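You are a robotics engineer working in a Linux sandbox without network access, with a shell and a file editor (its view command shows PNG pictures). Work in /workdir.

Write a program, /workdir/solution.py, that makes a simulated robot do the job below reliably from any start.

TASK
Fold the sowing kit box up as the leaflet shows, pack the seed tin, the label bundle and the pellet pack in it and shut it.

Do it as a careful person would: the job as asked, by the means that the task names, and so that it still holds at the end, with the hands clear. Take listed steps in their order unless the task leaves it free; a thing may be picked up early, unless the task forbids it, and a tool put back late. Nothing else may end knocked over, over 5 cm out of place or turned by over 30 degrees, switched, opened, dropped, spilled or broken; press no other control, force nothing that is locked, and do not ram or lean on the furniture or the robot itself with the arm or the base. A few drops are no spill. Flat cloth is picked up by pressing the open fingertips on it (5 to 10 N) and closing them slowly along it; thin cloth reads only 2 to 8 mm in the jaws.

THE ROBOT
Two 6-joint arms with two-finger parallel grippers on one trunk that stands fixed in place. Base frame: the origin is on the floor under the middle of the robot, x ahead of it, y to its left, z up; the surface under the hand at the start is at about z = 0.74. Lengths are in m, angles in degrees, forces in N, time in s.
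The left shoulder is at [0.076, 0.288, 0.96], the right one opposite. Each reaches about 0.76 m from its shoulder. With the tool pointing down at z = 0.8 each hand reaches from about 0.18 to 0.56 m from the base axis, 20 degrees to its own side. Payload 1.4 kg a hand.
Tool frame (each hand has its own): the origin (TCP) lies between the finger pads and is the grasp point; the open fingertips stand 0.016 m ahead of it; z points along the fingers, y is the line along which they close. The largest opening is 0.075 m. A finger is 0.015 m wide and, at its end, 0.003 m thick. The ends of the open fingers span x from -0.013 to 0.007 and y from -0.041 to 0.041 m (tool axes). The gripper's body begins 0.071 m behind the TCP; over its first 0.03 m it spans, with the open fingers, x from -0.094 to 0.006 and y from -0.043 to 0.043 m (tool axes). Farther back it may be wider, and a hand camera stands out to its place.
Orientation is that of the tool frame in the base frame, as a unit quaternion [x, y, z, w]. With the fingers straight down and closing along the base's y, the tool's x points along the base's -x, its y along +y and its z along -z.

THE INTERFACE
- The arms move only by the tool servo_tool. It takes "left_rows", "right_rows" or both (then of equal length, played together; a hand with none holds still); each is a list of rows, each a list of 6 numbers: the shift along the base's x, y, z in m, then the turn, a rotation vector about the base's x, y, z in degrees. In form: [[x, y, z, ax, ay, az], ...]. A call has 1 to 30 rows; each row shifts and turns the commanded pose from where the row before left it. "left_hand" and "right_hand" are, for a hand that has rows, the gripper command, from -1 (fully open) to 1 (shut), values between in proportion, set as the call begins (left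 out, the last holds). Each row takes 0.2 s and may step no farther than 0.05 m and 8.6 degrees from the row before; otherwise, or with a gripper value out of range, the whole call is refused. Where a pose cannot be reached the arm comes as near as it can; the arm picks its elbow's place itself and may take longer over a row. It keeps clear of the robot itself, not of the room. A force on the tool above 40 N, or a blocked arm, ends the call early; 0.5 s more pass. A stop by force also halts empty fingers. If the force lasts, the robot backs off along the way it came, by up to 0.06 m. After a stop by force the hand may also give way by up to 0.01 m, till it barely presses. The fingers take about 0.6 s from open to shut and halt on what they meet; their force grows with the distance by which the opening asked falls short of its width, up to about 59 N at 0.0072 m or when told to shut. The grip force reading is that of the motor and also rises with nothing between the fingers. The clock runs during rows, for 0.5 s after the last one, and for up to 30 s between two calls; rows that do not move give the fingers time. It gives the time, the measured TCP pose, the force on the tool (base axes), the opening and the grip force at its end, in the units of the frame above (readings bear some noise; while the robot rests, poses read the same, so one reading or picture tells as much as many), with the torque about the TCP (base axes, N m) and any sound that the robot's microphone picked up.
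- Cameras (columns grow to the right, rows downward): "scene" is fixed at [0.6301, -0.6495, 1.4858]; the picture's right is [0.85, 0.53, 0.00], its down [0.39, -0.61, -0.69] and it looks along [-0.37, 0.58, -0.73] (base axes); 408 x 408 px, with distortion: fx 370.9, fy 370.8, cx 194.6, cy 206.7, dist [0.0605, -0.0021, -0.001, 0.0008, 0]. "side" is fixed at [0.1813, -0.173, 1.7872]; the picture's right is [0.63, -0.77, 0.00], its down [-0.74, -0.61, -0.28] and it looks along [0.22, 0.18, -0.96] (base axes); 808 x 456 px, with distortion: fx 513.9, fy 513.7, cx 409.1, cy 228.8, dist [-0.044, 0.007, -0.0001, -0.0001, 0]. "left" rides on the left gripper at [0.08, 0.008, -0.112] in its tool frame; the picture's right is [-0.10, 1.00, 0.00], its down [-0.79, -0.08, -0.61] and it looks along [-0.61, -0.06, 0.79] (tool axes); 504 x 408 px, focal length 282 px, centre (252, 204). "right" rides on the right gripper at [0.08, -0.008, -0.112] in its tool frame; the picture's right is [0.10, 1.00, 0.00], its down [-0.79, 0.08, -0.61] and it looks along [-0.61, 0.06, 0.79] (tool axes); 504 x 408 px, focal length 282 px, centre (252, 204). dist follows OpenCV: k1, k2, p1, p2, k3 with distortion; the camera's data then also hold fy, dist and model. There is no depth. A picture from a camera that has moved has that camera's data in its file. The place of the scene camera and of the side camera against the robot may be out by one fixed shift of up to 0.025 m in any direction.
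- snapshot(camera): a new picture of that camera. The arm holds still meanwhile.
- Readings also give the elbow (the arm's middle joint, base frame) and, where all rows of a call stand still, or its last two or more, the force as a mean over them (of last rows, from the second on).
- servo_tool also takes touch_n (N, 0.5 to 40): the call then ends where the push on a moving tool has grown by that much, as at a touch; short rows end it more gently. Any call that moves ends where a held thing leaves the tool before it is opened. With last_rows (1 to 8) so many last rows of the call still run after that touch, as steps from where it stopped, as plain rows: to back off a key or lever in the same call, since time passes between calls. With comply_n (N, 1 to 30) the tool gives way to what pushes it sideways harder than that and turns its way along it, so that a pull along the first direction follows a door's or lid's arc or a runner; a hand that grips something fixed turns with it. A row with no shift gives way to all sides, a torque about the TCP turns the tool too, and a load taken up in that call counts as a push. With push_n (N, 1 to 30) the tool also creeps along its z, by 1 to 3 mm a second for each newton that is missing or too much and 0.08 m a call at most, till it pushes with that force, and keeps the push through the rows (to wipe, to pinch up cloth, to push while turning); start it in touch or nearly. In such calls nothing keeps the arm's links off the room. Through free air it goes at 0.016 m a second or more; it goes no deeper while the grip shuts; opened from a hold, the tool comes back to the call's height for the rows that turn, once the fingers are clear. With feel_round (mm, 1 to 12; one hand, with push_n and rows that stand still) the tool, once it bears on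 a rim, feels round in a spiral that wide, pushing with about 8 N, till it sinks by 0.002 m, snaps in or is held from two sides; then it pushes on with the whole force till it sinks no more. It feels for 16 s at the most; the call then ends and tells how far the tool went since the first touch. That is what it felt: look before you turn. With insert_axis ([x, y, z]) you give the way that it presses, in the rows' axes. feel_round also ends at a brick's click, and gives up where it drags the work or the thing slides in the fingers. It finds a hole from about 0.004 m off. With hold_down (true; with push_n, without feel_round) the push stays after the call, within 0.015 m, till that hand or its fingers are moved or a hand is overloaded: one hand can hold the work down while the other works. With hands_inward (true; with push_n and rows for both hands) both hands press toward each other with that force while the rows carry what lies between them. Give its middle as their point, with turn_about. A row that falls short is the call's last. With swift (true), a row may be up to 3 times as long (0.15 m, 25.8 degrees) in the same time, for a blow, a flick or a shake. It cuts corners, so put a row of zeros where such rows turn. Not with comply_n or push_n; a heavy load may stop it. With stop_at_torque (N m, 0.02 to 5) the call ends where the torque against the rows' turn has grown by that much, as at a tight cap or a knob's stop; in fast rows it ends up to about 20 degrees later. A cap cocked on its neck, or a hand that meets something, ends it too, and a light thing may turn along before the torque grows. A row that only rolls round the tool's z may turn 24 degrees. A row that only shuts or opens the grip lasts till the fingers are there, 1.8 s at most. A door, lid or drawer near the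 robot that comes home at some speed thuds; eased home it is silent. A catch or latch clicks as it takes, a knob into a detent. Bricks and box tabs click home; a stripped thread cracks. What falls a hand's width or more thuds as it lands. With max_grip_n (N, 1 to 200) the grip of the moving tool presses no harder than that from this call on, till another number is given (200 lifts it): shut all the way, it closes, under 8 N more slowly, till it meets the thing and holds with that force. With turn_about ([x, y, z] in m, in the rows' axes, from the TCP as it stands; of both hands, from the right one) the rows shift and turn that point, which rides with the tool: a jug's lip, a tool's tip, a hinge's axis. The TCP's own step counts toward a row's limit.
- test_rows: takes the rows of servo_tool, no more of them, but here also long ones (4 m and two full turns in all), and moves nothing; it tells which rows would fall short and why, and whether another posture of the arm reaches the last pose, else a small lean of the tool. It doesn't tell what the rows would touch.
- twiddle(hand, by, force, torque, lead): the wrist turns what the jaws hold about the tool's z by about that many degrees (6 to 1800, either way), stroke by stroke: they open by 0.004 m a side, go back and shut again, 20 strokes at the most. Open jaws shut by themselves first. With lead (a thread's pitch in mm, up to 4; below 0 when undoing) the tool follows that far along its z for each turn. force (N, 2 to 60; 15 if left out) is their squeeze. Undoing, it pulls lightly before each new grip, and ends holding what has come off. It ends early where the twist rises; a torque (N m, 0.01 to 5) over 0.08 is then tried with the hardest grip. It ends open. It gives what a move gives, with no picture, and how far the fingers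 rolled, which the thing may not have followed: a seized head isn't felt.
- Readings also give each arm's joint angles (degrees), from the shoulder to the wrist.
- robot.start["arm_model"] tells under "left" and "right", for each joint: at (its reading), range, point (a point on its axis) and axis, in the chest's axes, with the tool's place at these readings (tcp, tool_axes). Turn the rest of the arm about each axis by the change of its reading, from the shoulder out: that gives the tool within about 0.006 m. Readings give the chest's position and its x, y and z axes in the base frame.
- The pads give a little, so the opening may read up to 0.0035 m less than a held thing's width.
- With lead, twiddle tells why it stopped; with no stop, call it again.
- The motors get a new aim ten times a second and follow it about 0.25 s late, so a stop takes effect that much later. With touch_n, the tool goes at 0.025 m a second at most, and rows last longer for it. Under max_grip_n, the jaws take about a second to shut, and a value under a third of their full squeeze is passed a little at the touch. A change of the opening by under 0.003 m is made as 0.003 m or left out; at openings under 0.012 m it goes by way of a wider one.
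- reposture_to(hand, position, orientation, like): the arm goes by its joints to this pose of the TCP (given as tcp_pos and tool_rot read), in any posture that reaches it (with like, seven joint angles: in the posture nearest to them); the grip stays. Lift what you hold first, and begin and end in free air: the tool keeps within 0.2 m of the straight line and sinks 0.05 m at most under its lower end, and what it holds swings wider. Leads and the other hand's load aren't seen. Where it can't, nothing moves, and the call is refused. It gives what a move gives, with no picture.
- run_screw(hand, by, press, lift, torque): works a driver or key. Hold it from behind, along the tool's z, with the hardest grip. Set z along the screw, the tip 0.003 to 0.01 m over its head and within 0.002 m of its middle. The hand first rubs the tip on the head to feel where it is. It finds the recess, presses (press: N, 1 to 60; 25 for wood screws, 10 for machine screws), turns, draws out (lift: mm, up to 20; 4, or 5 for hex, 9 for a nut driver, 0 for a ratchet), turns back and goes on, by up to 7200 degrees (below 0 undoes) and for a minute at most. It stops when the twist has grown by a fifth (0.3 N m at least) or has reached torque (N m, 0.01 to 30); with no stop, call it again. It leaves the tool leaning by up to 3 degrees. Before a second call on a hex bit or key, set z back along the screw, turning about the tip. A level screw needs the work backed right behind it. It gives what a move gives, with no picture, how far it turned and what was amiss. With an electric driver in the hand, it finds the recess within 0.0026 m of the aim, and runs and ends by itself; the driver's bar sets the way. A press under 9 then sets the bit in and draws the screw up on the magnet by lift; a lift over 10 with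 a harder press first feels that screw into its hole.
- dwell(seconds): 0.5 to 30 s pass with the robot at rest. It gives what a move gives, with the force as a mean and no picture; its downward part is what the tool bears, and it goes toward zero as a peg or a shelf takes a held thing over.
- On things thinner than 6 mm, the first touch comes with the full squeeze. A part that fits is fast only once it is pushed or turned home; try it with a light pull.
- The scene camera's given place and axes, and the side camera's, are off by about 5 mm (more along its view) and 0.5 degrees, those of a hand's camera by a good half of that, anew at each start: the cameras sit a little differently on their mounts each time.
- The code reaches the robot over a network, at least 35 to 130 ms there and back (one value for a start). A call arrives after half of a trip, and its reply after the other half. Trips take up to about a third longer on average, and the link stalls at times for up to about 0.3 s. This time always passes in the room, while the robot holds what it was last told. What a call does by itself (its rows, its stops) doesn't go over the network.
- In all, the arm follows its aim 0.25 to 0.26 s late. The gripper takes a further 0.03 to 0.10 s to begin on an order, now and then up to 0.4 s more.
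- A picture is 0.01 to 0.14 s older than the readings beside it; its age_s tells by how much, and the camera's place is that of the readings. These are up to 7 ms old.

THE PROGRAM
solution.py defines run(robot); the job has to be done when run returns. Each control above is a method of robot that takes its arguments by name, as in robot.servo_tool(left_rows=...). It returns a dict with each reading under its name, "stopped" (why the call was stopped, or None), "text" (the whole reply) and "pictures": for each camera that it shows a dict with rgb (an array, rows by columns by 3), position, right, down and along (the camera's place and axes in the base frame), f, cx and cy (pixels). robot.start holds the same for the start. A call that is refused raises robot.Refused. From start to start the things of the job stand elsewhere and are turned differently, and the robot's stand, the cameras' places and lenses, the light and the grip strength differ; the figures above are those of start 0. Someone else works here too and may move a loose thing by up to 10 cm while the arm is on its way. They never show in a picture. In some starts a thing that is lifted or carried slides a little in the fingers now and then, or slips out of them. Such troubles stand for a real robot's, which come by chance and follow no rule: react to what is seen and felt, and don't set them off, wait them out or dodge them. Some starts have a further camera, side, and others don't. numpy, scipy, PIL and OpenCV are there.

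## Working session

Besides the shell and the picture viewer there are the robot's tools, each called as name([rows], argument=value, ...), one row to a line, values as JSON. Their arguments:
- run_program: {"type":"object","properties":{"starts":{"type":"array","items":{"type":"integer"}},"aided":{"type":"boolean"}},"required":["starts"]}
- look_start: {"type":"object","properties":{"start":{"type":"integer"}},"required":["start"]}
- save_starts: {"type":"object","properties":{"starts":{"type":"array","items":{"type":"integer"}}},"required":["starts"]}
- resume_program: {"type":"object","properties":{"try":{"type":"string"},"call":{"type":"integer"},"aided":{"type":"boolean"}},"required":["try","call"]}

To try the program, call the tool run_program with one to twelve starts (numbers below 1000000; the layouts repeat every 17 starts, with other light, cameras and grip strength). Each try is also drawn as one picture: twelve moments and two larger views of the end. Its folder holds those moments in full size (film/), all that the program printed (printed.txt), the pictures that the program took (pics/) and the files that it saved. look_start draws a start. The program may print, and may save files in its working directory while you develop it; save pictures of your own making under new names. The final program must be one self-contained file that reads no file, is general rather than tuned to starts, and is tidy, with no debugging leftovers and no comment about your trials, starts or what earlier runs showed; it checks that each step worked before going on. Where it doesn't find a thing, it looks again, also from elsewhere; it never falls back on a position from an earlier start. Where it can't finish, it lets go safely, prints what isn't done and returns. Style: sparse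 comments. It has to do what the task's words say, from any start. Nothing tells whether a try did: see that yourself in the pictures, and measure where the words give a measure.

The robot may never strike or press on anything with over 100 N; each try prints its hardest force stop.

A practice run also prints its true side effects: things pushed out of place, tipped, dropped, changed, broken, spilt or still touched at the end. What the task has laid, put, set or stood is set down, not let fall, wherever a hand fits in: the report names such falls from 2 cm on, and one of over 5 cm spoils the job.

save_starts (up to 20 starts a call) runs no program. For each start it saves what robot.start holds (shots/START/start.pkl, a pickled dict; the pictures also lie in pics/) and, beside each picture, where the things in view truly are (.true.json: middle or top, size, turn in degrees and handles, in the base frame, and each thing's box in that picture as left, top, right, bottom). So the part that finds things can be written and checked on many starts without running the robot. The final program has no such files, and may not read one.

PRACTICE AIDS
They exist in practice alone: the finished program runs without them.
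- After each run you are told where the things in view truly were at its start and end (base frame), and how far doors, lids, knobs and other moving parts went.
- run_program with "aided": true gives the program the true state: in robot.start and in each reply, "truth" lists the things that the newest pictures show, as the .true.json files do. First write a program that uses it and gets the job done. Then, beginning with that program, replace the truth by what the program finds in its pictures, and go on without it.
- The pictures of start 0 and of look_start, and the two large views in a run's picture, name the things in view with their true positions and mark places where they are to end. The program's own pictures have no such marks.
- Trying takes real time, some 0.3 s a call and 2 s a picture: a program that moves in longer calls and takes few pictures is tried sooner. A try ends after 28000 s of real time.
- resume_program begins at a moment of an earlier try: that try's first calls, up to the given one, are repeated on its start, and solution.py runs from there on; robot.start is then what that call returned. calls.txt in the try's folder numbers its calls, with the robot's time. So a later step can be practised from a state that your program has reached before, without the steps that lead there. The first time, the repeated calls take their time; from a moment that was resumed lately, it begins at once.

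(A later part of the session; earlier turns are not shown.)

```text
truly, at the end (base frame, m): sowing kit box middle [0.384, -0.055, 0.741], turned -1.0 degrees; seed tin middle [0.345, -0.075, 0.753], turned -24.0 degrees; sowing kit box inside top [0.384, -0.053, 0.743], turned -1.0 degrees; label bundle middle [0.383, -0.023, 0.752], turned -1.0 degrees; pellet pack middle [0.407, -0.079, 0.753], turned -91.0 degrees; sowing kit box lid flap middle [0.385, 0.014, 0.934], turned to -27.9 degrees (shut 90.0, open 0.0); sowing kit box left lid wing middle [0.312, 0.015, 0.845], turned to 101.0 degrees (shut 90.0, open 0.0); sowing kit box lid middle [0.385, 0.032, 0.847], turned to 56.8 degrees (shut 90.0, open 0.0); sowing kit box wall top middle [0.383, -0.128, 0.79], turned to 80.0 degrees (shut 90.0, open 0.0); sowing kit box right lid wing middle [0.459, 0.012, 0.845], turned to 101.2 degrees (shut 90.0, open 0.0); sowing kit box left front ear middle [0.331, -0.127, 0.765], turned to 89.6 degrees (shut 90.0, open 0.0); sowing kit box inner wall middle [0.383, -0.125, 0.767], turned to 99.0 degrees (shut 90.0, open 0.0); sowing kit box front wall middle [0.383, -0.132, 0.766], turned to 89.5 degrees (shut 90.0, open 0.0); sowing kit box left back ear middle [0.331, 0.02, 0.765], turned to 89.2 degrees (shut 90.0, open 0.0); sowing kit box back wall middle [0.386, 0.037, 0.76], turned to 50.2 degrees (shut 90.0, open 0.0); sowing kit box left side middle [0.303, -0.053, 0.766], turned to 91.3 degrees (shut 90.0, open 0.0)
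truly, parts that move: sowing kit box left back ear turns from 90 (shut) to 0 (open) degrees: 0 at the start, -75.9 to 155.6 on the way, 89.2 at the end; sowing kit box back wall turns from 90 (shut) to 0 (open) degrees: -0 at the start, -1.1 to 91.3 on the way, 50.2 at the end; sowing kit box left side turns from 90 (shut) to 0 (open) degrees: -0 at the start, -0 to 161.7 on the way, 91.3 at the end; sowing kit box left lid wing turns from 90 (shut) to 0 (open) degrees: 0 at the start, 0 to 172 on the way, 101 at the end; sowing kit box lid turns from 90 (shut) to 0 (open) degrees: 0 at the start, -0.3 to 96 on the way, 56.8 at the end; sowing kit box inner wall turns from 90 (shut) to 0 (open) degrees: 0 at the start, 0 to 110 on the way, 99 at the end; sowing kit box wall top turns from 90 (shut) to 0 (open) degrees: -0 at the start, -0.8 to 97.3 on the way, 80 at the end; sowing kit box right back ear turns from 90 (shut) to 0 (open) degrees: 0 at the start, -78.4 to 157.8 on the way, 89.7 at the end

start 43: the program ran to its end; ended at 1638 s after 957 calls; force stops 0; side effects: none; picture: runs/086_start43/film.png
truly, at the start (base frame, m): sowing kit box middle [0.43, 0.21, 0.742], turned -15.0 degrees; seed tin middle [0.527, -0.131, 0.75], turned -91.0 degrees; sowing kit box inside top [0.43, 0.211, 0.743], turned -15.0 degrees; label bundle middle [0.298, -0.073, 0.749], turned 77.0 degrees; pellet pack middle [0.44, -0.048, 0.75], turned 77.0 degrees; sowing kit box left front ear middle [0.302, 0.137, 0.742], turned to 0.0 degrees (shut 90.0, open 0.0); sowing kit box left side middle [0.327, 0.236, 0.742], turned to -0.0 degrees (shut 90.0, open 0.0); sowing kit box front wall middle [0.404, 0.112, 0.741], turned to 0.0 degrees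 (shut 90.0, open 0.0); sowing kit box wall top middle [0.398, 0.086, 0.741], turned to 0.0 degrees (shut 90.0, open 0.0); sowing kit box inner wall middle [0.391, 0.06, 0.741], turned to 0.0 degrees (shut 90.0, open 0.0); sowing kit box left back ear middle [0.353, 0.333, 0.742], turned to 0.0 degrees (shut 90.0, open 0.0); sowing kit box back wall middle [0.455, 0.307, 0.742], turned to -0.0 degrees (shut 90.0, open 0.0); sowing kit box right front ear middle [0.506, 0.084, 0.742], turned to -0.0 degrees (shut 90.0, open 0.0); sowing kit box right side middle [0.532, 0.183, 0.742], turned to -0.0 degrees (shut 90.0, open 0.0); sowing kit box left lid wing middle [0.388, 0.427, 0.741], turned to 0.0 degrees (shut 90.0, open 0.0); sowing kit box right back ear middle [0.557, 0.28, 0.742], turned to 0.0 degrees (shut 90.0, open 0.0)
truly, at the end (base frame, m): sowing kit box middle [0.394, -0.068, 0.741], turned -2.0 degrees; seed tin middle [0.358, -0.081, 0.753], turned -106.0 degrees; sowing kit box inside top [0.394, -0.067, 0.743], turned -2.0 degrees; label bundle middle [0.393, -0.036, 0.752], turned -2.0 degrees; pellet pack middle [0.419, -0.083, 0.762], turned 88.0 degrees; sowing kit box wall top middle [0.392, -0.142, 0.79], turned to 79.3 degrees (shut 90.0, open 0.0); sowing kit box front wall middle [0.392, -0.145, 0.766], turned to 89.5 degrees (shut 90.0, open 0.0); sowing kit box left front ear middle [0.34, -0.14, 0.765], turned to 89.6 degrees (shut 90.0, open 0.0); sowing kit box inner wall middle [0.392, -0.138, 0.767], turned to 99.7 degrees (shut 90.0, open 0.0); sowing kit box lid flap middle [0.392, -0.134, 0.769], turned to 86.8 degrees (shut 90.0, open 0.0); sowing kit box right front ear middle [0.444, -0.143, 0.766], turned to 89.6 degrees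 (shut 90.0, open 0.0); sowing kit box lid middle [0.394, -0.061, 0.789], turned to 92.9 degrees (shut 90.0, open 0.0); leaflet middle [0.708, 0.3, 0.873], turned -85.0 degrees; sowing kit box left lid wing middle [0.321, -0.062, 0.771], turned to 103.1 degrees (shut 90.0, open 0.0); sowing kit box left side middle [0.313, -0.066, 0.766], turned to 91.4 degrees (shut 90.0, open 0.0); sowing kit box right lid wing middle [0.467, -0.066, 0.771], turned to 103.3 degrees (shut 90.0, open 0.0)
truly, parts that move: sowing kit box left front ear turns from 90 (shut) to 0 (open) degrees: 0 at the start, -70.1 to 155.5 on the way, 89.6 at the end; sowing kit box left side turns from 90 (shut) to 0 (open) degrees: -0 at the start, -0 to 160.2 on the way, 91.4 at the end; sowing kit box front wall turns from 90 (shut) to 0 (open) degrees: 0 at the start, -1.7 to 90.6 on the way, 89.5 at the end; sowing kit box wall top turns from 90 (shut) to 0 (open) degrees: 0 at the start, -0.6 to 97.9 on the way, 79.3 at the end; sowing kit box inner wall turns from 90 (shut) to 0 (open) degrees: 0 at the start, 0 to 110.5 on the way, 99.7 at the end; sowing kit box left back ear turns from 90 (shut) to 0 (open) degrees: 0 at the start, -70.5 to 159 on the way, 91.6 at the end; sowing kit box back wall turns from 90 (shut) to 0 (open) degrees: -0 at the start, -1.5 to 91.3 on the way, 87.6 at the end; sowing kit box right front ear turns from 90 (shut) to 0 (open) degrees: -0 at the start, -39.3 to 151.5 on the way, 89.6 at the end

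start 44: the program ran to its end; ended at 515 s after 231 calls; force stops 0; side effects: none; picture: runs/086_start44/film.png
truly, at the start (base frame, m): sowing kit box middle [0.456, 0.175, 0.741], turned 2.0 degrees; seed tin middle [0.634, -0.216, 0.75], turned -161.0 degrees; sowing kit box inside top [0.456, 0.177, 0.743], turned 2.0 degrees; label bundle middle [0.637, 0.006, 0.749], turned 128.0 degrees; pellet pack middle [0.499, -0.116, 0.75], turned -159.0 degrees; sowing kit box left side middle [0.351, 0.17, 0.741], turned to -0.0 degrees (shut 90.0, open 0.0); sowing kit box left front ear middle [0.355, 0.068, 0.741], turned to -0.0 degrees (shut 90.0, open 0.0); sowing kit box left back ear middle [0.346, 0.27, 0.741], turned to 0.0 degrees (shut 90.0, open 0.0); sowing kit box front wall middle [0.46, 0.074, 0.741], turned to -0.0 degrees (shut 90.0, open 0.0); sowing kit box back wall middle [0.452, 0.275, 0.741], turned to -0.0 degrees (shut 90.0, open 0.0); sowing kit box wall top middle [0.462, 0.047, 0.741], turned to -0.0 degrees (shut 90.0, open 0.0); sowing kit box inner wall middle [0.463, 0.02, 0.741], turned to 0.0 degrees (shut 90.0, open 0.0); sowing kit box right side middle [0.562, 0.179, 0.741], turned to -0.0 degrees (shut 90.0, open 0.0); sowing kit box left lid wing middle [0.352, 0.37, 0.741], turned to 0.0 degrees (shut 90.0, open 0.0); sowing kit box right front ear middle [0.566, 0.077, 0.741], turned to -0.0 degrees (shut 90.0, open 0.0); sowing kit box lid middle [0.448, 0.371, 0.741], turned to 0.0 degrees (shut 90.0, open 0.0)
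truly, at the end (base frame, m): sowing kit box middle [0.419, -0.052, 0.741], turned 0.0 degrees; seed tin middle [0.634, -0.216, 0.75], turned -161.0 degrees; sowing kit box inside top [0.419, -0.05, 0.743], turned 0.0 degrees; label bundle middle [0.637, 0.006, 0.749], turned 128.0 degrees; pellet pack middle [0.453, -0.298, 0.75], turned 179.0 degrees; sowing kit box front wall middle [0.42, -0.152, 0.742], turned to 0.3 degrees (shut 90.0, open 0.0); sowing kit box wall top middle [0.42, -0.18, 0.742], turned to -0.1 degrees (shut 90.0, open 0.0); sowing kit box inner wall middle [0.42, -0.207, 0.742], turned to 0.1 degrees (shut 90.0, open 0.0); sowing kit box back wall middle [0.418, 0.049, 0.741], turned to -0.0 degrees (shut 90.0, open 0.0); sowing kit box left front ear middle [0.316, -0.155, 0.749], turned to 0.1 degrees (shut 90.0, open 0.0); sowing kit box right front ear middle [0.525, -0.153, 0.744], turned to 0.5 degrees (shut 90.0, open 0.0); sowing kit box right back ear middle [0.524, 0.05, 0.743], turned to 0.4 degrees (shut 90.0, open 0.0); sowing kit box lid middle [0.417, 0.145, 0.741], turned to 0.0 degrees (shut 90.0, open 0.0); sowing kit box left back ear middle [0.314, 0.048, 0.749], turned to 0.0 degrees (shut 90.0, open 0.0); sowing kit box left side middle [0.315, -0.052, 0.749], turned to 17.3 degrees (shut 90.0, open 0.0); sowing kit box right lid wing middle [0.513, 0.149, 0.742], turned to 0.6 degrees (shut 90.0, open 0.0)
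truly, parts that move: sowing kit box left side turns from 90 (shut) to 0 (open) degrees: -0 at the start, -0 to 46 on the way, 17.3 at the end; sowing kit box left front ear turns from 90 (shut) to 0 (open) degrees: -0 at the start, -0 to 0.2 on the way, 0.1 at the end; sowing kit box left back ear turns from 90 (shut) to 0 (open) degrees: 0 at the start, 0 to 0 on the way, 0 at the end; sowing kit box front wall turns from 90 (shut) to 0 (open) degrees: -0 at the start, -0 to 0.4 on the way, 0.3 at the end; sowing kit box back wall turns from 90 (shut) to 0 (open) degrees: -0 at the start, -0.1 to 0.6 on the way, -0 at the end; sowing kit box wall top turns from 90 (shut) to 0 (open) degrees: -0 at the start, -0.1 to -0 on the way, -0.1 at the end; sowing kit box inner wall turns from 90 (shut) to 0 (open) degrees: 0 at the start, 0 to 0.2 on the way, 0.1 at the end; sowing kit box right side turns from 90 (shut) to 0 (open) degrees: -0 at the start, -0 to 6.7 on the way, 4.3 at the end

start 46: the program ran to its end; ended at 1600 s after 875 calls; force stops 0; side effects: none; picture: runs/086_start46/film.png
truly, at the start (base frame, m): sowing kit box middle [0.374, 0.121, 0.741], turned 2.0 degrees; seed tin middle [0.378, -0.208, 0.75], turned -127.0 degrees; sowing kit box inside top [0.374, 0.122, 0.743], turned 2.0 degrees; label bundle middle [0.566, -0.202, 0.749], turned 37.0 degrees; pellet pack middle [0.691, -0.197, 0.75], turned 155.0 degrees; sowing kit box left front ear middle [0.272, 0.015, 0.741], turned to -0.0 degrees (shut 90.0, open 0.0); sowing kit box left side middle [0.269, 0.118, 0.741], turned to -0.0 degrees (shut 90.0, open 0.0); sowing kit box front wall middle [0.377, 0.02, 0.741], turned to -0.0 degrees (shut 90.0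, open 0.0); sowing kit box wall top middle [0.378, -0.008, 0.741], turned to -0.0 degrees (shut 90.0, open 0.0); sowing kit box inner wall middle [0.379, -0.035, 0.741], turned to 0.0 degrees (shut 90.0, open 0.0); sowing kit box left back ear middle [0.266, 0.218, 0.741], turned to 0.0 degrees (shut 90.0, open 0.0); sowing kit box back wall middle [0.372, 0.221, 0.741], turned to -0.0 degrees (shut 90.0, open 0.0); sowing kit box right front ear middle [0.483, 0.021, 0.741], turned to -0.0 degrees (shut 90.0, open 0.0); sowing kit box right side middle [0.48, 0.123, 0.741], turned to -0.0 degrees (shut 90.0, open 0.0); sowing kit box left lid wing middle [0.274, 0.317, 0.741], turned to 0.0 degrees (shut 90.0, open 0.0); sowing kit box right back ear middle [0.477, 0.224, 0.741], turned to 0.0 degrees (shut 90.0, open 0.0)
truly, at the end (base frame, m): sowing kit box middle [0.384, -0.047, 0.741], turned 1.0 degrees; seed tin middle [0.346, -0.06, 0.753], turned -118.0 degrees; sowing kit box inside top [0.384, -0.045, 0.743], turned 1.0 degrees; label bundle middle [0.371, -0.004, 0.752], turned 1.0 degrees; pellet pack middle [0.406, -0.06, 0.753], turned -89.0 degrees; sowing kit box wall top middle [0.385, -0.12, 0.79], turned to 78.6 degrees (shut 90.0, open 0.0); sowing kit box front wall middle [0.385, -0.123, 0.766], turned to 89.5 degrees (shut 90.0, open 0.0); sowing kit box left front ear middle [0.333, -0.121, 0.765], turned to 89.6 degrees (shut 90.0, open 0.0); sowing kit box inner wall middle [0.385, -0.116, 0.767], turned to 100.4 degrees (shut 90.0, open 0.0); sowing kit box lid flap middle [0.385, -0.112, 0.766], turned to 86.4 degrees (shut 90.0, open 0.0); sowing kit box right front ear middle [0.436, -0.119, 0.765], turned to 89.6 degrees (shut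 90.0, open 0.0); sowing kit box lid middle [0.384, -0.04, 0.788], turned to 93.5 degrees (shut 90.0, open 0.0); sowing kit box left side middle [0.303, -0.048, 0.766], turned to 91.5 degrees (shut 90.0, open 0.0); sowing kit box left lid wing middle [0.311, -0.044, 0.77], turned to 103.1 degrees (shut 90.0, open 0.0); sowing kit box right lid wing middle [0.456, -0.041, 0.77], turned to 103.3 degrees (shut 90.0, open 0.0); sowing kit box right side middle [0.464, -0.045, 0.766], turned to 91.5 degrees (shut 90.0, open 0.0)
truly, parts that move: sowing kit box left front ear turns from 90 (shut) to 0 (open) degrees: -0 at the start, -75.9 to 157.7 on the way, 89.6 at the end; sowing kit box left side turns from 90 (shut) to 0 (open) degrees: -0 at the start, -0 to 161.8 on the way, 91.5 at the end; sowing kit box front wall turns from 90 (shut) to 0 (open) degrees: -0 at the start, -3.6 to 90.6 on the way, 89.5 at the end; sowing kit box wall top turns from 90 (shut) to 0 (open) degrees: -0 at the start, -0.6 to 92.6 on the way, 78.6 at the end; sowing kit box inner wall turns from 90 (shut) to 0 (open) degrees: 0 at the start, 0 to 111.2 on the way, 100.4 at the end; sowing kit box left back ear turns from 90 (shut) to 0 (open) degrees: 0 at the start, -76.3 to 161.9 on the way, 96.3 at the end; sowing kit box back wall turns from 90 (shut) to 0 (open) degrees: -0 at the start, -1.2 to 90.9 on the way, 88.1 at the end; sowing kit box right front ear turns from 90 (shut) to 0 (open) degrees: -0 at the start, -76.8 to 157 on the way, 89.6 at the end

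start 47: the program ran to its end; ended at 1717 s after 921 calls; force stops 0; side effects: none; picture: runs/086_start47/film.png
truly, at the start (base frame, m): sowing kit box middle [0.459, 0.148, 0.741], turned 18.0 degrees; seed tin middle [0.531, -0.086, 0.75], turned 12.0 degrees; sowing kit box inside top [0.459, 0.15, 0.743], turned 18.0 degrees; label bundle middle [0.753, -0.137, 0.749], turned -131.0 degrees; pellet pack middle [0.559, -0.287, 0.75], turned -12.0 degrees; sowing kit box left side middle [0.359, 0.115, 0.741], turned to 0.0 degrees (shut 90.0, open 0.0); sowing kit box left front ear middle [0.391, 0.018, 0.741], turned to -0.0 degrees (shut 90.0, open 0.0); sowing kit box left back ear middle [0.327, 0.21, 0.741], turned to 0.0 degrees (shut 90.0, open 0.0); sowing kit box front wall middle [0.491, 0.053, 0.741], turned to -0.0 degrees (shut 90.0, open 0.0); sowing kit box wall top middle [0.5, 0.027, 0.741], turned to -0.0 degrees (shut 90.0, open 0.0); sowing kit box inner wall middle [0.508, 0.001, 0.741], turned to 0.0 degrees (shut 90.0, open 0.0); sowing kit box back wall middle [0.427, 0.244, 0.741], turned to -0.0 degrees (shut 90.0, open 0.0); sowing kit box left lid wing middle [0.306, 0.307, 0.741], turned to 0.0 degrees (shut 90.0, open 0.0); sowing kit box right side middle [0.559, 0.182, 0.741], turned to -0.0 degrees (shut 90.0, open 0.0); sowing kit box right front ear middle [0.592, 0.085, 0.741], turned to -0.0 degrees (shut 90.0, open 0.0); sowing kit box lid middle [0.397, 0.335, 0.741], turned to -0.0 degrees (shut 90.0, open 0.0)
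truly, at the end (base frame, m): sowing kit box middle [0.416, -0.048, 0.741], turned 0.0 degrees; seed tin middle [0.376, -0.064, 0.753], turned 6.0 degrees; sowing kit box inside top [0.416, -0.047, 0.743], turned 0.0 degrees; label bundle middle [0.429, -0.008, 0.753], turned -180.0 degrees; pellet pack middle [0.437, -0.069, 0.753], turned 89.0 degrees; sowing kit box wall top middle [0.417, -0.122, 0.79], turned to 79.8 degrees (shut 90.0, open 0.0); sowing kit box left front ear middle [0.365, -0.122, 0.765], turned to 89.6 degrees (shut 90.0, open 0.0); sowing kit box front wall middle [0.417, -0.125, 0.766], turned to 89.5 degrees (shut 90.0, open 0.0); sowing kit box inner wall middle [0.417, -0.118, 0.767], turned to 99.2 degrees (shut 90.0, open 0.0); sowing kit box lid flap middle [0.417, -0.114, 0.764], turned to 85.1 degrees (shut 90.0, open 0.0); sowing kit box right front ear middle [0.469, -0.122, 0.766], turned to 89.6 degrees (shut 90.0, open 0.0); sowing kit box lid middle [0.416, -0.042, 0.786], turned to 94.6 degrees (shut 90.0, open 0.0); sowing kit box left side middle [0.336, -0.049, 0.766], turned to 91.5 degrees (shut 90.0, open 0.0); sowing kit box left lid wing middle [0.343, -0.044, 0.768], turned to 101.8 degrees (shut 90.0, open 0.0); sowing kit box right lid wing middle [0.489, -0.044, 0.769], turned to 103.3 degrees (shut 90.0, open 0.0); sowing kit box right side middle [0.498, -0.048, 0.766], turned to 89.7 degrees (shut 90.0, open 0.0)
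truly, parts that move: sowing kit box left side turns from 90 (shut) to 0 (open) degrees: 0 at the start, 0 to 161.9 on the way, 91.5 at the end; sowing kit box left front ear turns from 90 (shut) to 0 (open) degrees: -0 at the start, -76 to 169.2 on the way, 89.6 at the end; sowing kit box left back ear turns from 90 (shut) to 0 (open) degrees: 0 at the start, -76.5 to 161.2 on the way, 93.1 at the end; sowing kit box front wall turns from 90 (shut) to 0 (open) degrees: -0 at the start, -2.5 to 90.8 on the way, 89.5 at the end; sowing kit box wall top turns from 90 (shut) to 0 (open) degrees: -0 at the start, -0.7 to 97.4 on the way, 79.8 at the end; sowing kit box inner wall turns from 90 (shut) to 0 (open) degrees: 0 at the start, 0 to 110.4 on the way, 99.2 at the end; sowing kit box back wall turns from 90 (shut) to 0 (open) degrees: -0 at the start, -1.6 to 91 on the way, 87.8 at the end; sowing kit box left lid wing turns from 90 (shut) to 0 (open) degrees: 0 at the start, 0 to 172 on the way, 101.8 at the end

start 49: the program ran to its end; ended at 1514 s after 860 calls; force stops 1, the hardest at 40 N; side effects: none; picture: runs/086_start49/film.png
truly, at the start (base frame, m): sowing kit box middle [0.383, 0.103, 0.741], turned -13.0 degrees; seed tin middle [0.293, -0.179, 0.75], turned -11.0 degrees; sowing kit box inside top [0.383, 0.105, 0.743], turned -13.0 degrees; label bundle middle [0.535, -0.165, 0.749], turned -136.0 degrees; pellet pack middle [0.424, -0.254, 0.75], turned 29.0 degrees; sowing kit box left side middle [0.28, 0.128, 0.741], turned to -0.0 degrees (shut 90.0, open 0.0); sowing kit box left front ear middle [0.256, 0.028, 0.741], turned to -0.0 degrees (shut 90.0, open 0.0); sowing kit box front wall middle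 [0.359, 0.005, 0.741], turned to -0.0 degrees (shut 90.0, open 0.0); sowing kit box wall top middle [0.353, -0.022, 0.741], turned to -0.0 degrees (shut 90.0, open 0.0); sowing kit box inner wall middle [0.347, -0.048, 0.741], turned to 0.0 degrees (shut 90.0, open 0.0); sowing kit box left back ear middle [0.303, 0.225, 0.741], turned to 0.0 degrees (shut 90.0, open 0.0); sowing kit box back wall middle [0.406, 0.201, 0.741], turned to -0.0 degrees (shut 90.0, open 0.0); sowing kit box right side middle [0.485, 0.079, 0.741], turned to -0.0 degrees (shut 90.0, open 0.0); sowing kit box right front ear middle [0.462, -0.021, 0.741], turned to -0.0 degrees (shut 90.0, open 0.0); sowing kit box right back ear middle [0.508, 0.176, 0.741], turned to 0.0 degrees (shut 90.0, open 0.0); sowing kit box left lid wing middle [0.336, 0.319, 0.741], turned to 0.0 degrees (shut 90.0, open 0.0)
truly, at the end (base frame, m): sowing kit box middle [0.377, -0.034, 0.741], turned 4.0 degrees; seed tin middle [0.342, -0.051, 0.753], turned -8.0 degrees; sowing kit box inside top [0.377, -0.032, 0.743], turned 4.0 degrees; pellet pack middle [0.401, -0.05, 0.753], turned 94.0 degrees; sowing kit box wall top middle [0.382, -0.107, 0.79], turned to 80.4 degrees (shut 90.0, open 0.0); sowing kit box front wall middle [0.382, -0.111, 0.766], turned to 89.5 degrees (shut 90.0, open 0.0); sowing kit box left front ear middle [0.33, -0.111, 0.765], turned to 89.6 degrees (shut 90.0, open 0.0); sowing kit box inner wall middle [0.382, -0.104, 0.767], turned to 98.6 degrees (shut 90.0, open 0.0); sowing kit box lid flap middle [0.381, -0.099, 0.769], turned to 87.3 degrees (shut 90.0, open 0.0); sowing kit box right front ear middle [0.433, -0.104, 0.765], turned to 89.6 degrees (shut 90.0,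 open 0.0); sowing kit box lid middle [0.377, -0.027, 0.789], turned to 92.5 degrees (shut 90.0, open 0.0); sowing kit box left lid wing middle [0.304, -0.035, 0.771], turned to 103.3 degrees (shut 90.0, open 0.0); sowing kit box left side middle [0.296, -0.039, 0.766], turned to 91.5 degrees (shut 90.0, open 0.0); sowing kit box back wall middle [0.372, 0.043, 0.766], turned to 88.0 degrees (shut 90.0, open 0.0); leaflet middle [0.675, 0.167, 0.873], turned -99.0 degrees; sowing kit box right side middle [0.458, -0.029, 0.766], turned to 91.4 degrees (shut 90.0, open 0.0)
truly, parts that move: sowing kit box left side turns from 90 (shut) to 0 (open) degrees: -0 at the start, -0 to 162.1 on the way, 91.5 at the end; sowing kit box left front ear turns from 90 (shut) to 0 (open) degrees: -0 at the start, -76.8 to 161.5 on the way, 89.6 at the end; sowing kit box front wall turns from 90 (shut) to 0 (open) degrees: -0 at the start, -3.8 to 90.7 on the way, 89.5 at the end; sowing kit box wall top turns from 90 (shut) to 0 (open) degrees: -0 at the start, -0.7 to 97.8 on the way, 80.4 at the end; sowing kit box inner wall turns from 90 (shut) to 0 (open) degrees: 0 at the start, 0 to 109.9 on the way, 98.6 at the end; sowing kit box left back ear turns from 90 (shut) to 0 (open) degrees: 0 at the start, -77.2 to 169.3 on the way, 96.2 at the end; sowing kit box back wall turns from 90 (shut) to 0 (open) degrees: -0 at the start, -1.1 to 90.8 on the way, 88 at the end; sowing kit box right side turns from 90 (shut) to 0 (open) degrees: -0 at the start, -0 to 156.9 on the way, 91.4 at the end

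start 50: the program ran to its end; ended at 1585 s after 878 calls; force stops 0; side effects: none; picture: runs/086_start50/film.png
truly, at the start (base frame, m): sowing kit box middle [0.342, 0.128, 0.741], turned 167.0 degrees; seed tin middle [0.546, -0.12, 0.75], turned -90.0 degrees; sowing kit box inside top [0.342, 0.126, 0.743], turned 167.0 degrees; label bundle middle [0.344, -0.275, 0.749], turned 112.0 degrees; pellet pack middle [0.564, -0.232, 0.75], turned 14.0 degrees; sowing kit box lid flap middle [0.277, -0.152, 0.741], turned to 0.0 degrees (shut 90.0, open 0.0); sowing kit box right back ear middle [0.217, 0.054, 0.741], turned to 0.0 degrees (shut 90.0, open 0.0); sowing kit box left lid wing middle [0.39, -0.088, 0.741], turned to 0.0 degrees (shut 90.0, open 0.0); sowing kit box back wall middle [0.319, 0.03, 0.741], turned to -0.0 degrees (shut 90.0, open 0.0); sowing kit box right side middle [0.239, 0.152, 0.741], turned to -0.0 degrees (shut 90.0, open 0.0); sowing kit box lid middle [0.298, -0.063, 0.741], turned to 0.0 degrees (shut 90.0, open 0.0); sowing kit box right lid wing middle [0.204, -0.045, 0.741], turned to 0.0 degrees (shut 90.0, open 0.0); sowing kit box left back ear middle [0.422, 0.007, 0.741], turned to 0.0 degrees (shut 90.0, open 0.0); sowing kit box right front ear middle [0.263, 0.252, 0.741], turned to -0.0 degrees (shut 90.0, open 0.0); sowing kit box front wall middle [0.365, 0.226, 0.741], turned to -0.0 degrees (shut 90.0, open 0.0); sowing kit box left side middle [0.445, 0.104, 0.741], turned to -0.0 degrees (shut 90.0, open 0.0)
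truly, at the end (base frame, m): sowing kit box middle [0.386, 0.062, 0.741], turned 179.0 degrees; seed tin middle [0.346, 0.074, 0.753], turned -83.0 degrees; sowing kit box inside top [0.386, 0.061, 0.743], turned 179.0 degrees; label bundle middle [0.397, 0.026, 0.752], turned 179.0 degrees; pellet pack middle [0.406, 0.082, 0.753], turned 89.0 degrees; sowing kit box wall top middle [0.386, 0.136, 0.79], turned to 79.8 degrees (shut 90.0, open 0.0); sowing kit box front wall middle [0.386, 0.139, 0.766], turned to 89.5 degrees (shut 90.0, open 0.0); sowing kit box right front ear middle [0.335, 0.136, 0.765], turned to 89.6 degrees (shut 90.0, open 0.0); sowing kit box inner wall middle [0.386, 0.132, 0.767], turned to 99.2 degrees (shut 90.0, open 0.0); sowing kit box lid flap middle [0.386, 0.128, 0.764], turned to 85.1 degrees (shut 90.0, open 0.0); sowing kit box left front ear middle [0.438, 0.135, 0.765], turned to 89.6 degrees (shut 90.0, open 0.0); sowing kit box lid middle [0.385, 0.056, 0.786], turned to 94.7 degrees (shut 90.0, open 0.0); sowing kit box right side middle [0.305, 0.063, 0.766], turned to 91.5 degrees (shut 90.0, open 0.0); sowing kit box right lid wing middle [0.313, 0.059, 0.768], turned to 102.9 degrees (shut 90.0, open 0.0); sowing kit box left lid wing middle [0.458, 0.057, 0.768], turned to 103.3 degrees (shut 90.0, open 0.0); sowing kit box left side middle [0.466, 0.062, 0.766], turned to 91.5 degrees (shut 90.0, open 0.0)
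truly, parts that move: sowing kit box lid flap turns from 90 (shut) to 0 (open) degrees: 0 at the start, 0 to 132.4 on the way, 85.1 at the end; sowing kit box right back ear turns from 90 (shut) to 0 (open) degrees: 0 at the start, -77 to 158.4 on the way, 93.8 at the end; sowing kit box left lid wing turns from 90 (shut) to 0 (open) degrees: 0 at the start, 0 to 172 on the way, 103.3 at the end; sowing kit box back wall turns from 90 (shut) to 0 (open) degrees: -0 at the start, -1.5 to 91.3 on the way, 87.9 at the end; sowing kit box right side turns from 90 (shut) to 0 (open) degrees: -0 at the start, -0 to 162 on the way, 91.5 at the end; sowing kit box lid turns from 90 (shut) to 0 (open) degrees: 0 at the start, -0.6 to 94.7 on the way, 94.7 at the end; sowing kit box right lid wing turns from 90 (shut) to 0 (open) degrees: 0 at the start, 0 to 172 on the way, 102.9 at the end; sowing kit box left back ear turns from 90 (shut) to 0 (open) degrees: 0 at the start, -78.4 to 161.9 on the way, 93.8 at the end
```

```bash
cd /workdir && ls runs | tail -14 && wc -l src/*.py && for s in 35 42 41 44; do echo "=== $s"; ./sx 086_start$s | cut -c1-220 | head -60; done
```

```text
085_start32
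085_start33
086_start34
086_start35
086_start36
086_start37
086_start41
086_start42
086_start43
086_start44
086_start46
086_start47
086_start49
086_start50
   180 src/a_kin.py
   185 src/b_box.py
   138 src/c_arms.py
   446 src/d_eyes.py
   137 src/e_job.py
   428 src/f_two.py
   209 src/g_lid.py
   211 src/h_items.py
    99 src/i_look.py
   153 src/j_main.py
  2186 total
=== 35
=== 086_start35
<TROUBLE seed tin is not in jaws> pack seed tin 2@713; pack label bundle 2@754; shut lid 2@846; shut lid 3@885; <   surprise lid flap 11 4 794> shut lid 4@936; shut lid 5@974; <   surprise lid flap 15 8 795> shut lid 6@1
=== 42
=== 086_start42
turn left front ear in 2@334; fold left lid wing in 2@695; fold left lid wing in 3@718; fold left lid wing in 4@758; <   surprise lid flap 32 24 1107> shut lid 2@1048; shut lid 3@1090; shut lid 4@1129; shut lid 5@1166; s
=== 41
=== 086_start41
<TROUBLE stopped in row 12 (right hand): arm was blocked; comma> put seed tin aside 2@465; put pellet pack aside 2@492; pack label bundle 2@922; find pellet pack 2@981; find pellet pack 3@998; find pellet pack 4@1015; fi
=== 44
=== 086_start44
lift right side 2@130; lift right side 3@145; lift right side 4@163; lift right side 5@179; lift right side 6@195; lift right side 7@212; <STOPPED> 
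```

```bash
cd /workdir && cat src/g_lid.py
```

```text
    def drags(self, hand, spots, states):
        """Ways to lead a fingertip along with a spot of the card while the box moves through these states."""
        R, corner = UPRIGHT, LOWEST
        found = []
        for spot in spots:
            keep, room, joints = np.arange(len(R)), np.full(len(R), 20.0), np.zeros((len(R), len(states), 6))
            places = vec(*[box.world(vec(*spot, CARD)) for box in states])
            places += SLIP * (places - places.mean(0))
            for k, box in enumerate(states):
                axes = rot(EZ, box.yaw - states[0].yaw) @ R[keep]
                joints[keep, k], margin = ik(hand, places[k] - apply(axes, corner[keep]), axes)
                keep, margin = keep[margin > 6], margin[margin > 6]
                room[keep] = np.minimum.reduce([room[keep], margin - 3, self.rooms(hand, joints[keep, k], 0, raised([box]))])
                keep = keep[room[keep] > 2]
            found += [(worth(room[i]) - 8 * (1 + R[i, 2, 2]), joints[i], places, R[i], corner[i]) for i in keep]
        return sorted(found, key=lambda f: -f[0])[:150]

    def shift(self, goal, spots, press=8):
        """Slides the box toward a pose under a fingertip of each hand. The fingertips slip a little on the way."""
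        arms, box = self.arms, self.box
        way = vec(goal.x - box.x, goal.y - box.y, wrap(goal.yaw - box.yaw))
        way /= np.ceil((np.linalg.norm(way[:2]) + 0.002 * abs(way[2])) / 0.13 + 1e-6)
        states = [Box(*(vec(box.x, box.y, box.yaw) + t * way), box.angles) for t in np.linspace(0, 1, 4)]
        left, right = found = [self.drags(h, spots, states) for h in HANDS]
        if not left or not right:
            raise OutOfReach('no way to slide the box')
        spheres = [arm_spheres(h, vec(*[f[1] for f in fs]), 0) for h, fs in zip(HANDS, found)]
        gaps = np.min([sphere_gap(spheres[0][:, k], spheres[1][:, k]) for k in range(4)], axis=0)
        span = cdist([f[2][0] for f in left], [f[2][0] for f in right])
        score = worth(500 * gaps - 8) + vec(*[f[0] for f in left])[:, None] + [f[0] for f in right] + 60 * np.minimum(span, 0.2)
        score[span < 0.09] = -np.inf
        if score.max() == -np.inf:
            raise OutOfReach('no way to slide the box')
        chosen = {h: fs[i][2:] for h, fs, i in zip(HANDS, found, np.unravel_index(np.argmax(score), score.shape))}
        say('shift', round(score.max(), 1), fmt(way * (1e3, 1e3, 1), 0), *[f'{h} {fmt(box.local(c[0][0]) * 1e3, 0)} {fmt(-c[1][:, 2], 2)}' for h, c in chosen.items()])
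        for hand in HANDS:
            self.park(hand)
        turns, paths, ends = rot(EZ, np.linspace(0, way[2], 4)), {}, {}
        for hand, (places, R, corner) in chosen.items():
            self.hold(hand, places[0], R, corner, press)
            places = places + (self.held_at - places[0]) * (1, 1, 0)
            heading = unit(np.gradient(places, axis=0) + 1e-9)
            paths[hand] = solve(hand, places, turns @ R, corner, press * (0.35 * heading - EZ))
            ends[hand] = places[-1] + 0.002 * heading[-1]
        arms.run(paths, step=0.013)
        for _ in range(3):
            short = {h: (ends[h] - arms.point(h, corner)) * (1, 1, 0) for h, (_, _, corner) in chosen.items()}
            if max(map(np.linalg.norm, short.values())) < 0.004:
                break
            arms.run({h: [moved(h, arms.aimed(h), short[h])] for h in HANDS})
        self.box, self.holder = states[-1], None
        places = {h: np.r_[arms.point(h, corner)[:2], TABLE + CARD] for h, (_, _, corner) in chosen.items()}
        arms.run({h: [solve(h, places[h] + z * EZ, turns[-1] @ R, corner) for z in (0, 0.02, 0.07)] for h, (_, R, corner) in chosen.items()}, step=0.02)

    def tow(self, goal):
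        """Slides the tray to a pose by its rolled wall."""
        arms, box = self.arms, self.box
        way = vec(goal.x - box.x, goal.y - box.y, wrap(goal.yaw - box.yaw))
        states = [Box(*(vec(box.x, box.y, box.yaw) + t * way), box.angles) for t in np.linspace(0, 1, 7)]
        places, point, options = vec(*[s.world(vec(0, -0.0735, 0.032)) for s in states]), TIP * EZ, []
        for hand, flip, lean in itertools.product(HANDS, (1, -1), range(-40, 41, 10)):
            R = vec(*[s.axes @ astride(-EY, 0, lean, flip) for s in states])
            q, margin = ik(hand, places - R @ point, R)
            keywords = dict(width=0.04, other=arm_spheres(OTHER[hand], PARK[OTHER[hand]], WIDE))
            options.append((0.2 * abs(lean), hand, q, margin.min(), keywords, (hand, R, q)))
        hand, R, q = self.choose(options, 'the front wall')
        say('tow', hand, fmt(way * (1e3, 1e3, 1), 0), fmt(-R[0][:, 2], 2))
        self.park(OTHER[hand])
        self.travel(hand, moved(hand, q[0], 0.06 * EZ), 0.04)
        lead = arms.settle(hand, places[0], R[0], point, 0.002)
        if not 0.004 < arms.jaws(hand, 0, 15) < 0.016:
            raise Trouble('the front wall is not in the jaws')
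        arms.move(hand, solve(hand, places + lead, R, point), step=0.01, turn=3)
        lead = arms.settle(hand, places[-1], R[-1], point, 0.002, lead)
        arms.jaws(hand, 0.035)
        arms.move(hand, [moved(hand, arms.aimed(hand), h * EZ) for h in (0.03, 0.06)], step=0.02)
        self.relocate(states[-1])

    def nose_works(self, outward, places, forces, states, skip, tilts, hands=HANDS):
        """The ways to lead shut fingers along places with the hand leant outward."""
        swing, tilt, spin = grid((-30, -15, 0, 15, 30), tilts, range(0, 360, 30))
        R, works = self.box.axes @ leaning(outward + swing, tilt, spin), []
        for hand in hands:
            q, margin = ik(hand, places[:, None] - R @ NOSE, R)
            for i in np.flatnonzero(margin.min(0) > 4):
                aims = solve(hand, places, R[i], NOSE, forces)
                room = min(min(self.rooms(hand, a, 0, s.slabs(skip)) for a, s in zip(q[:, i], states)), margin[:, i].min(), joint_room(aims).min() + 4, 20)
                cost = 0.1 * abs(swing[i]) + 0.3 * abs(tilt[i] - tilts[0]) + 5 * max(-R[i, 2, 0], 0)
                works.append((room, cost, hand, q[:, i], aims, 0, (hand, R[i])))
        return works

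    def on_panel(self, states, name, ys):
        return vec(*[s.frames()[name][0] @ (0, y, 0) + s.frames()[name][1] for s, y in zip(states, ys)])

    def lift_lid(self, holds):
        """Carries the lid up by its flap, drawn taut, so that the back wall is creased and keeps it off the table."""
        arms, angles = self.arms, self.box.angles
        total = np.linspace(angles['back wall'] + angles['lid'], 63, 61)
        states = [self.box.but(back_wall=0.85 * a, lid=0.15 * a) for a in total]
        places = self.on_panel(states, 'lid flap', 0 * total + 0.286)
        rolls, widths = np.minimum(angles['lid flap'] - 88 + total, 18), 0 * total + 0.003
        points, forces = np.tile(TIP * EZ, (61, 1)), rot(EX, total) @ vec(0, 1.5, 1) @ self.box.axes.T
        path = [a[::10] for a in (states, places, rolls, points, widths + 0.02, forces)]
        (hand, flip, lean), stance = self.pair(self.astride_works(EY, *path, ['lid', 'lid flap']), holds, path[0], 14, forces[30], 'the lid')
        say('lid', hand, flip, lean, 'hold', stance[0], fmt(self.box.local(stance[1]) * 1e3), fmt(-stance[2][:, 2] @ self.box.axes, 2))
        self.take_hold(stance)
        R, point = self.astride_tool(EY, rolls, points, flip, lean)
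        self.travel(hand, solve(hand, places[0] - 0.07 * R[0][:, 2], R[0], point[0]), 0.03)
        arms.settle(hand, places[0], R[0], point[0], 0.003)
        arms.jaws(hand, 0, 14)
        at = self.follow(hand, places, R, point, forces, limit=9, stride=0.03)
        back = np.arange(at, min(at - 1, 13), -6)
        self.bear(hand, [solve(hand, places[k], R[k], point[k]) for k in back], np.zeros(3), step=0.025)
        arms.jaws(hand, 0.04)
        k = back[-1]
        arms.move(hand, solve(hand, places[k] - 0.07 * R[k][:, 2], R[k], point[k]))
        self.box = self.box.but(back_wall=20, lid=2)

    def raise_back(self, holds):
        """Gets under the lid and slides down it toward its crease while pushing the back wall up against the ears."""
        arms, angles, behind = self.arms, self.box.angles, self.box.axes[:, 1]
        creased = angles['lid'] > 24
        lid = angles['lid'] + np.minimum(np.arange(121), 14)
        wall = np.interp(range(121), (14 * creased, 120), (angles['back wall'], 93))
        states, total = [self.box.but(back_wall=a, lid=b) for a, b in zip(wall, lid)], wall + lid
        ys = np.interp(total, (60, 76), (0.25, 0.128)) if creased else np.interp(total, (52, total[-1] - 8), (0.25, 0.158))
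        places = self.on_panel(states, 'lid', ys)
        forces = vec(*[0.8 * self.pushing(s, ['back wall'], p) for s, p in zip(states, places)])
        forces -= 3 * ((ys < 0.135) & (wall < 45))[:, None] * behind
        path = [a[::20] for a in (places, forces, states)]
        works = self.nose_works(90, *path, ['back wall', 'lid', 'lid flap'], (58, 50, 66))
        (hand, R), stance = self.pair(works, holds, path[2], 16, forces[-1], 'the lid')
        say('lid', hand, fmt(-R[:, 2] @ self.box.axes, 2), fmt(R[:, 0] @ self.box.axes, 2), 'hold', stance[0], fmt(self.box.local(stance[1]) * 1e3), fmt(-stance[2][:, 2] @ self.box.axes, 2))
        self.take_hold(stance)
        under = places[0] - 0.012 * states[0].frames()['lid'][0][:, 2]
        outside = under + (max(behind @ (self.on_panel(states[:1], 'lid flap', [0.31])[0] - under), 0.02) + 0.01) * behind
        self.travel(hand, solve(hand, outside + 0.04 * EZ, R, NOSE), 0)
        arms.move(hand, solve(hand, outside, R, NOSE), step=0.02)
        arms.settle(hand, under, R, NOSE, 0.003)
        at = self.follow(hand, places, np.tile(R, (121, 1, 1)), np.tile(NOSE, (121, 1)), forces, limit=11, stride=0.018 - 0.006 * creased)
        self.bear(hand, solve(hand, np.vstack([places[at::-10], outside]) + self.slid(), R, NOSE), np.zeros(3), step=0.025)
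        self.box = self.box.but(back_wall=max(rest_after(wall[at]) - 8, angles['back wall']))

    def shut_lid(self):
        """One hand's open fingers hold the back wall up and the lid half down; the other tucks the flap in."""
        arms, box = self.arms, self.box
        angles, behind, width = box.angles, box.axes[:, 1], 0.048
        t = np.linspace(0, 1, 41)
        wall, lid = np.interp(t, (0, 0.8), (angles['back wall'], 91)), np.interp(t, (0, 0.8, 1), (angles['lid'], max(angles['lid'], 46), 56))
        rising = [box.but(back_wall=a, lid=b) for a, b in zip(wall, lid)]
        places, rolls = self.on_panel(rising, 'lid', np.maximum(0.0765 + 0.057 / sind(wall), 0.164)), np.interp(lid, (46, 62), (-57, -44))
        forces = np.interp(t, (0, 0.8), (1, 4.5))[:, None] * -behind - np.interp(t, (0.4, 1), (0, 2))[:, None] * EZ
        tucking = [box.but(back_wall=90.5 - 4 * s, lid=61.5 + 6.5 * s, lid_flap=(1 - s) * angles['lid flap'] + 108 * s) for s in t]
        spots = self.on_panel(tucking, 'lid flap', 0 * t + 0.294) - 0.002 * vec(*[s.frames()['lid flap'][0][:, 2] for s in tucking])
        pushes = vec(*[0.8 * self.pushing(s, ['lid flap'], p) for s, p in zip(tucking, spots)])
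        stop = box.world(vec(0, -0.08, 0.036))
        upper, lower = np.tile((0, -width / 2 - 0.0015, TIP), (41, 1)), vec(0, width / 2 + 0.0015, TIP)
        backs = self.astride_works(EY, *[a[::10] for a in (rising, places, rolls, upper, 0 * t + width, 2 * forces)], list(PANELS))
        fronts = self.nose_works(270, np.r_[[stop], spots[::10]], np.r_[[6 * behind], pushes[::10]], rising[:1] + tucking[::10], list(PANELS), (52, 45, 58))
        options = [(worth(a[0]) + worth(b[0]) - a[1] - b[1], a[6], b[6]) for a in backs for b in fronts if a[2] != b[2] and min(a[0], b[0]) > 0]
        if not options:
            raise OutOfReach('no way to reach the lid with both hands')
        _, (hand, flip, lean), (other, axes) = max(options, key=lambda o: o[0])
        say('shut', hand, flip, lean, other, fmt(-axes[:, 2] @ box.axes, 2), fmt(axes[:, 0] @ box.axes, 2))
        R, point = self.astride_tool(EY, rolls, upper, flip, lean)
        self.park(hand)
        self.travel(other, solve(other, stop - 0.03 * behind + 0.04 * EZ, axes, NOSE), 0)
        lead = arms.settle(other, stop - 0.006 * behind, axes, NOSE, 0.002)
        self.holder, self.held_at = (other, stop + lead, axes, NOSE, 0), stop
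        self.travel(hand, solve(hand, places[0] + 0.08 * behind + 0.04 * EZ, R[0], point[0]), width)
        arms.move(hand, solve(hand, places[0] + 0.05 * behind, R[0], point[0]), step=0.02)
        arms.settle(hand, places[0] + 0.012 * behind, R[0], point[0], 0.002)
        self.follow(hand, places, R, point, forces, limit=11, stride=0.012, share=1.0)
        roll, (tool, tip) = rolls[-1], self.astride_tool(EY, rolls[-1], lower, flip, lean)
        place, shift = arms.point(hand, tip), self.slid()
        for _ in range(4):
            tool = self.astride_tool(EY, roll, lower, flip, lean)[0]
            self.bear(hand, [solve(hand, place, tool, tip, -3 * EZ - behind)], np.zeros(3))
            high = arms.point(hand, point[-1])[2] - TABLE - 0.0705
            say('  lid held', round(roll), round(high * 1e3, 1))
            if abs(high) < 0.0012:
                break
            roll = np.clip(roll + 1500 * high, -60, -42)
        start = spots[0] + 0.012 * EZ - 0.008 * behind
        arms.move(other, [solve(other, p + shift, axes, NOSE) for p in (stop - 0.04 * behind, start - 0.04 * behind)], step=0.02)
        self.holder, self.held_at = (hand, place, tool, tip, 3), place - shift
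        arms.settle(other, start + self.slid(), axes, NOSE, 0.003)
        self.follow(other, spots, np.tile(axes, (41, 1, 1)), np.tile(NOSE, (41, 1)), pushes, limit=16, stride=0.009, share=1.0)
        here, place = arms.point(other, NOSE), self.held_at + self.slid()
        lead = arms.aimed(other) - solve(other, here, axes, NOSE)

        def closing(roll, force):
            (tool, low), (_, high) = (self.astride_tool(EY, roll, p, flip, lean) for p in (lower, upper[0]))
            return solve(hand, place + tool @ (high - low), tool, high, force)

        for roll, press, z in zip(np.linspace(roll, -27, 5)[1:], (5, 6, 8, 9), np.linspace(here[2], TABLE + 0.058, 5)[1:]):
            arms.run({hand: [closing(roll, -press * EZ - 4 * behind)], other: [solve(other, vec(*here[:2], z), axes, NOSE) + lead]}, step=0.008)
        here = arms.point(other, NOSE)
        top = box.world(vec(0, -0.05, 0.053)) + self.slid()
        arms.run({hand: [closing(-25, -9 * EZ - behind)], other: [solve(other, here + d, axes, NOSE) for d in (0 * EZ, -0.015 * behind + 0.003 * EZ, -0.02 * behind + 0.05 * EZ)]}, step=0.015)
        arms.move(other, solve(other, top + 0.05 * EZ, axes, NOSE), step=0.015)
        for press in (1, 4, 8):
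            arms.move(other, solve(other, top, axes, NOSE, -press * EZ), step=0.012)
        self.holder = None
        tool, tip = self.astride_tool(EY, -20, lower, flip, lean)
        arms.move(hand, [solve(hand, place + d, tool, tip) for d in (0 * EZ, 0.01 * behind + 0.01 * EZ, 0.02 * behind + 0.08 * EZ)])
        arms.move(other, [solve(other, top + z * EZ, axes, NOSE) for z in (0, 0.02, 0.08)], step=0.012)
        self.box = box.but(back_wall=88, lid=94, lid_flap=86, left_lid_wing=92, right_lid_wing=92)
```

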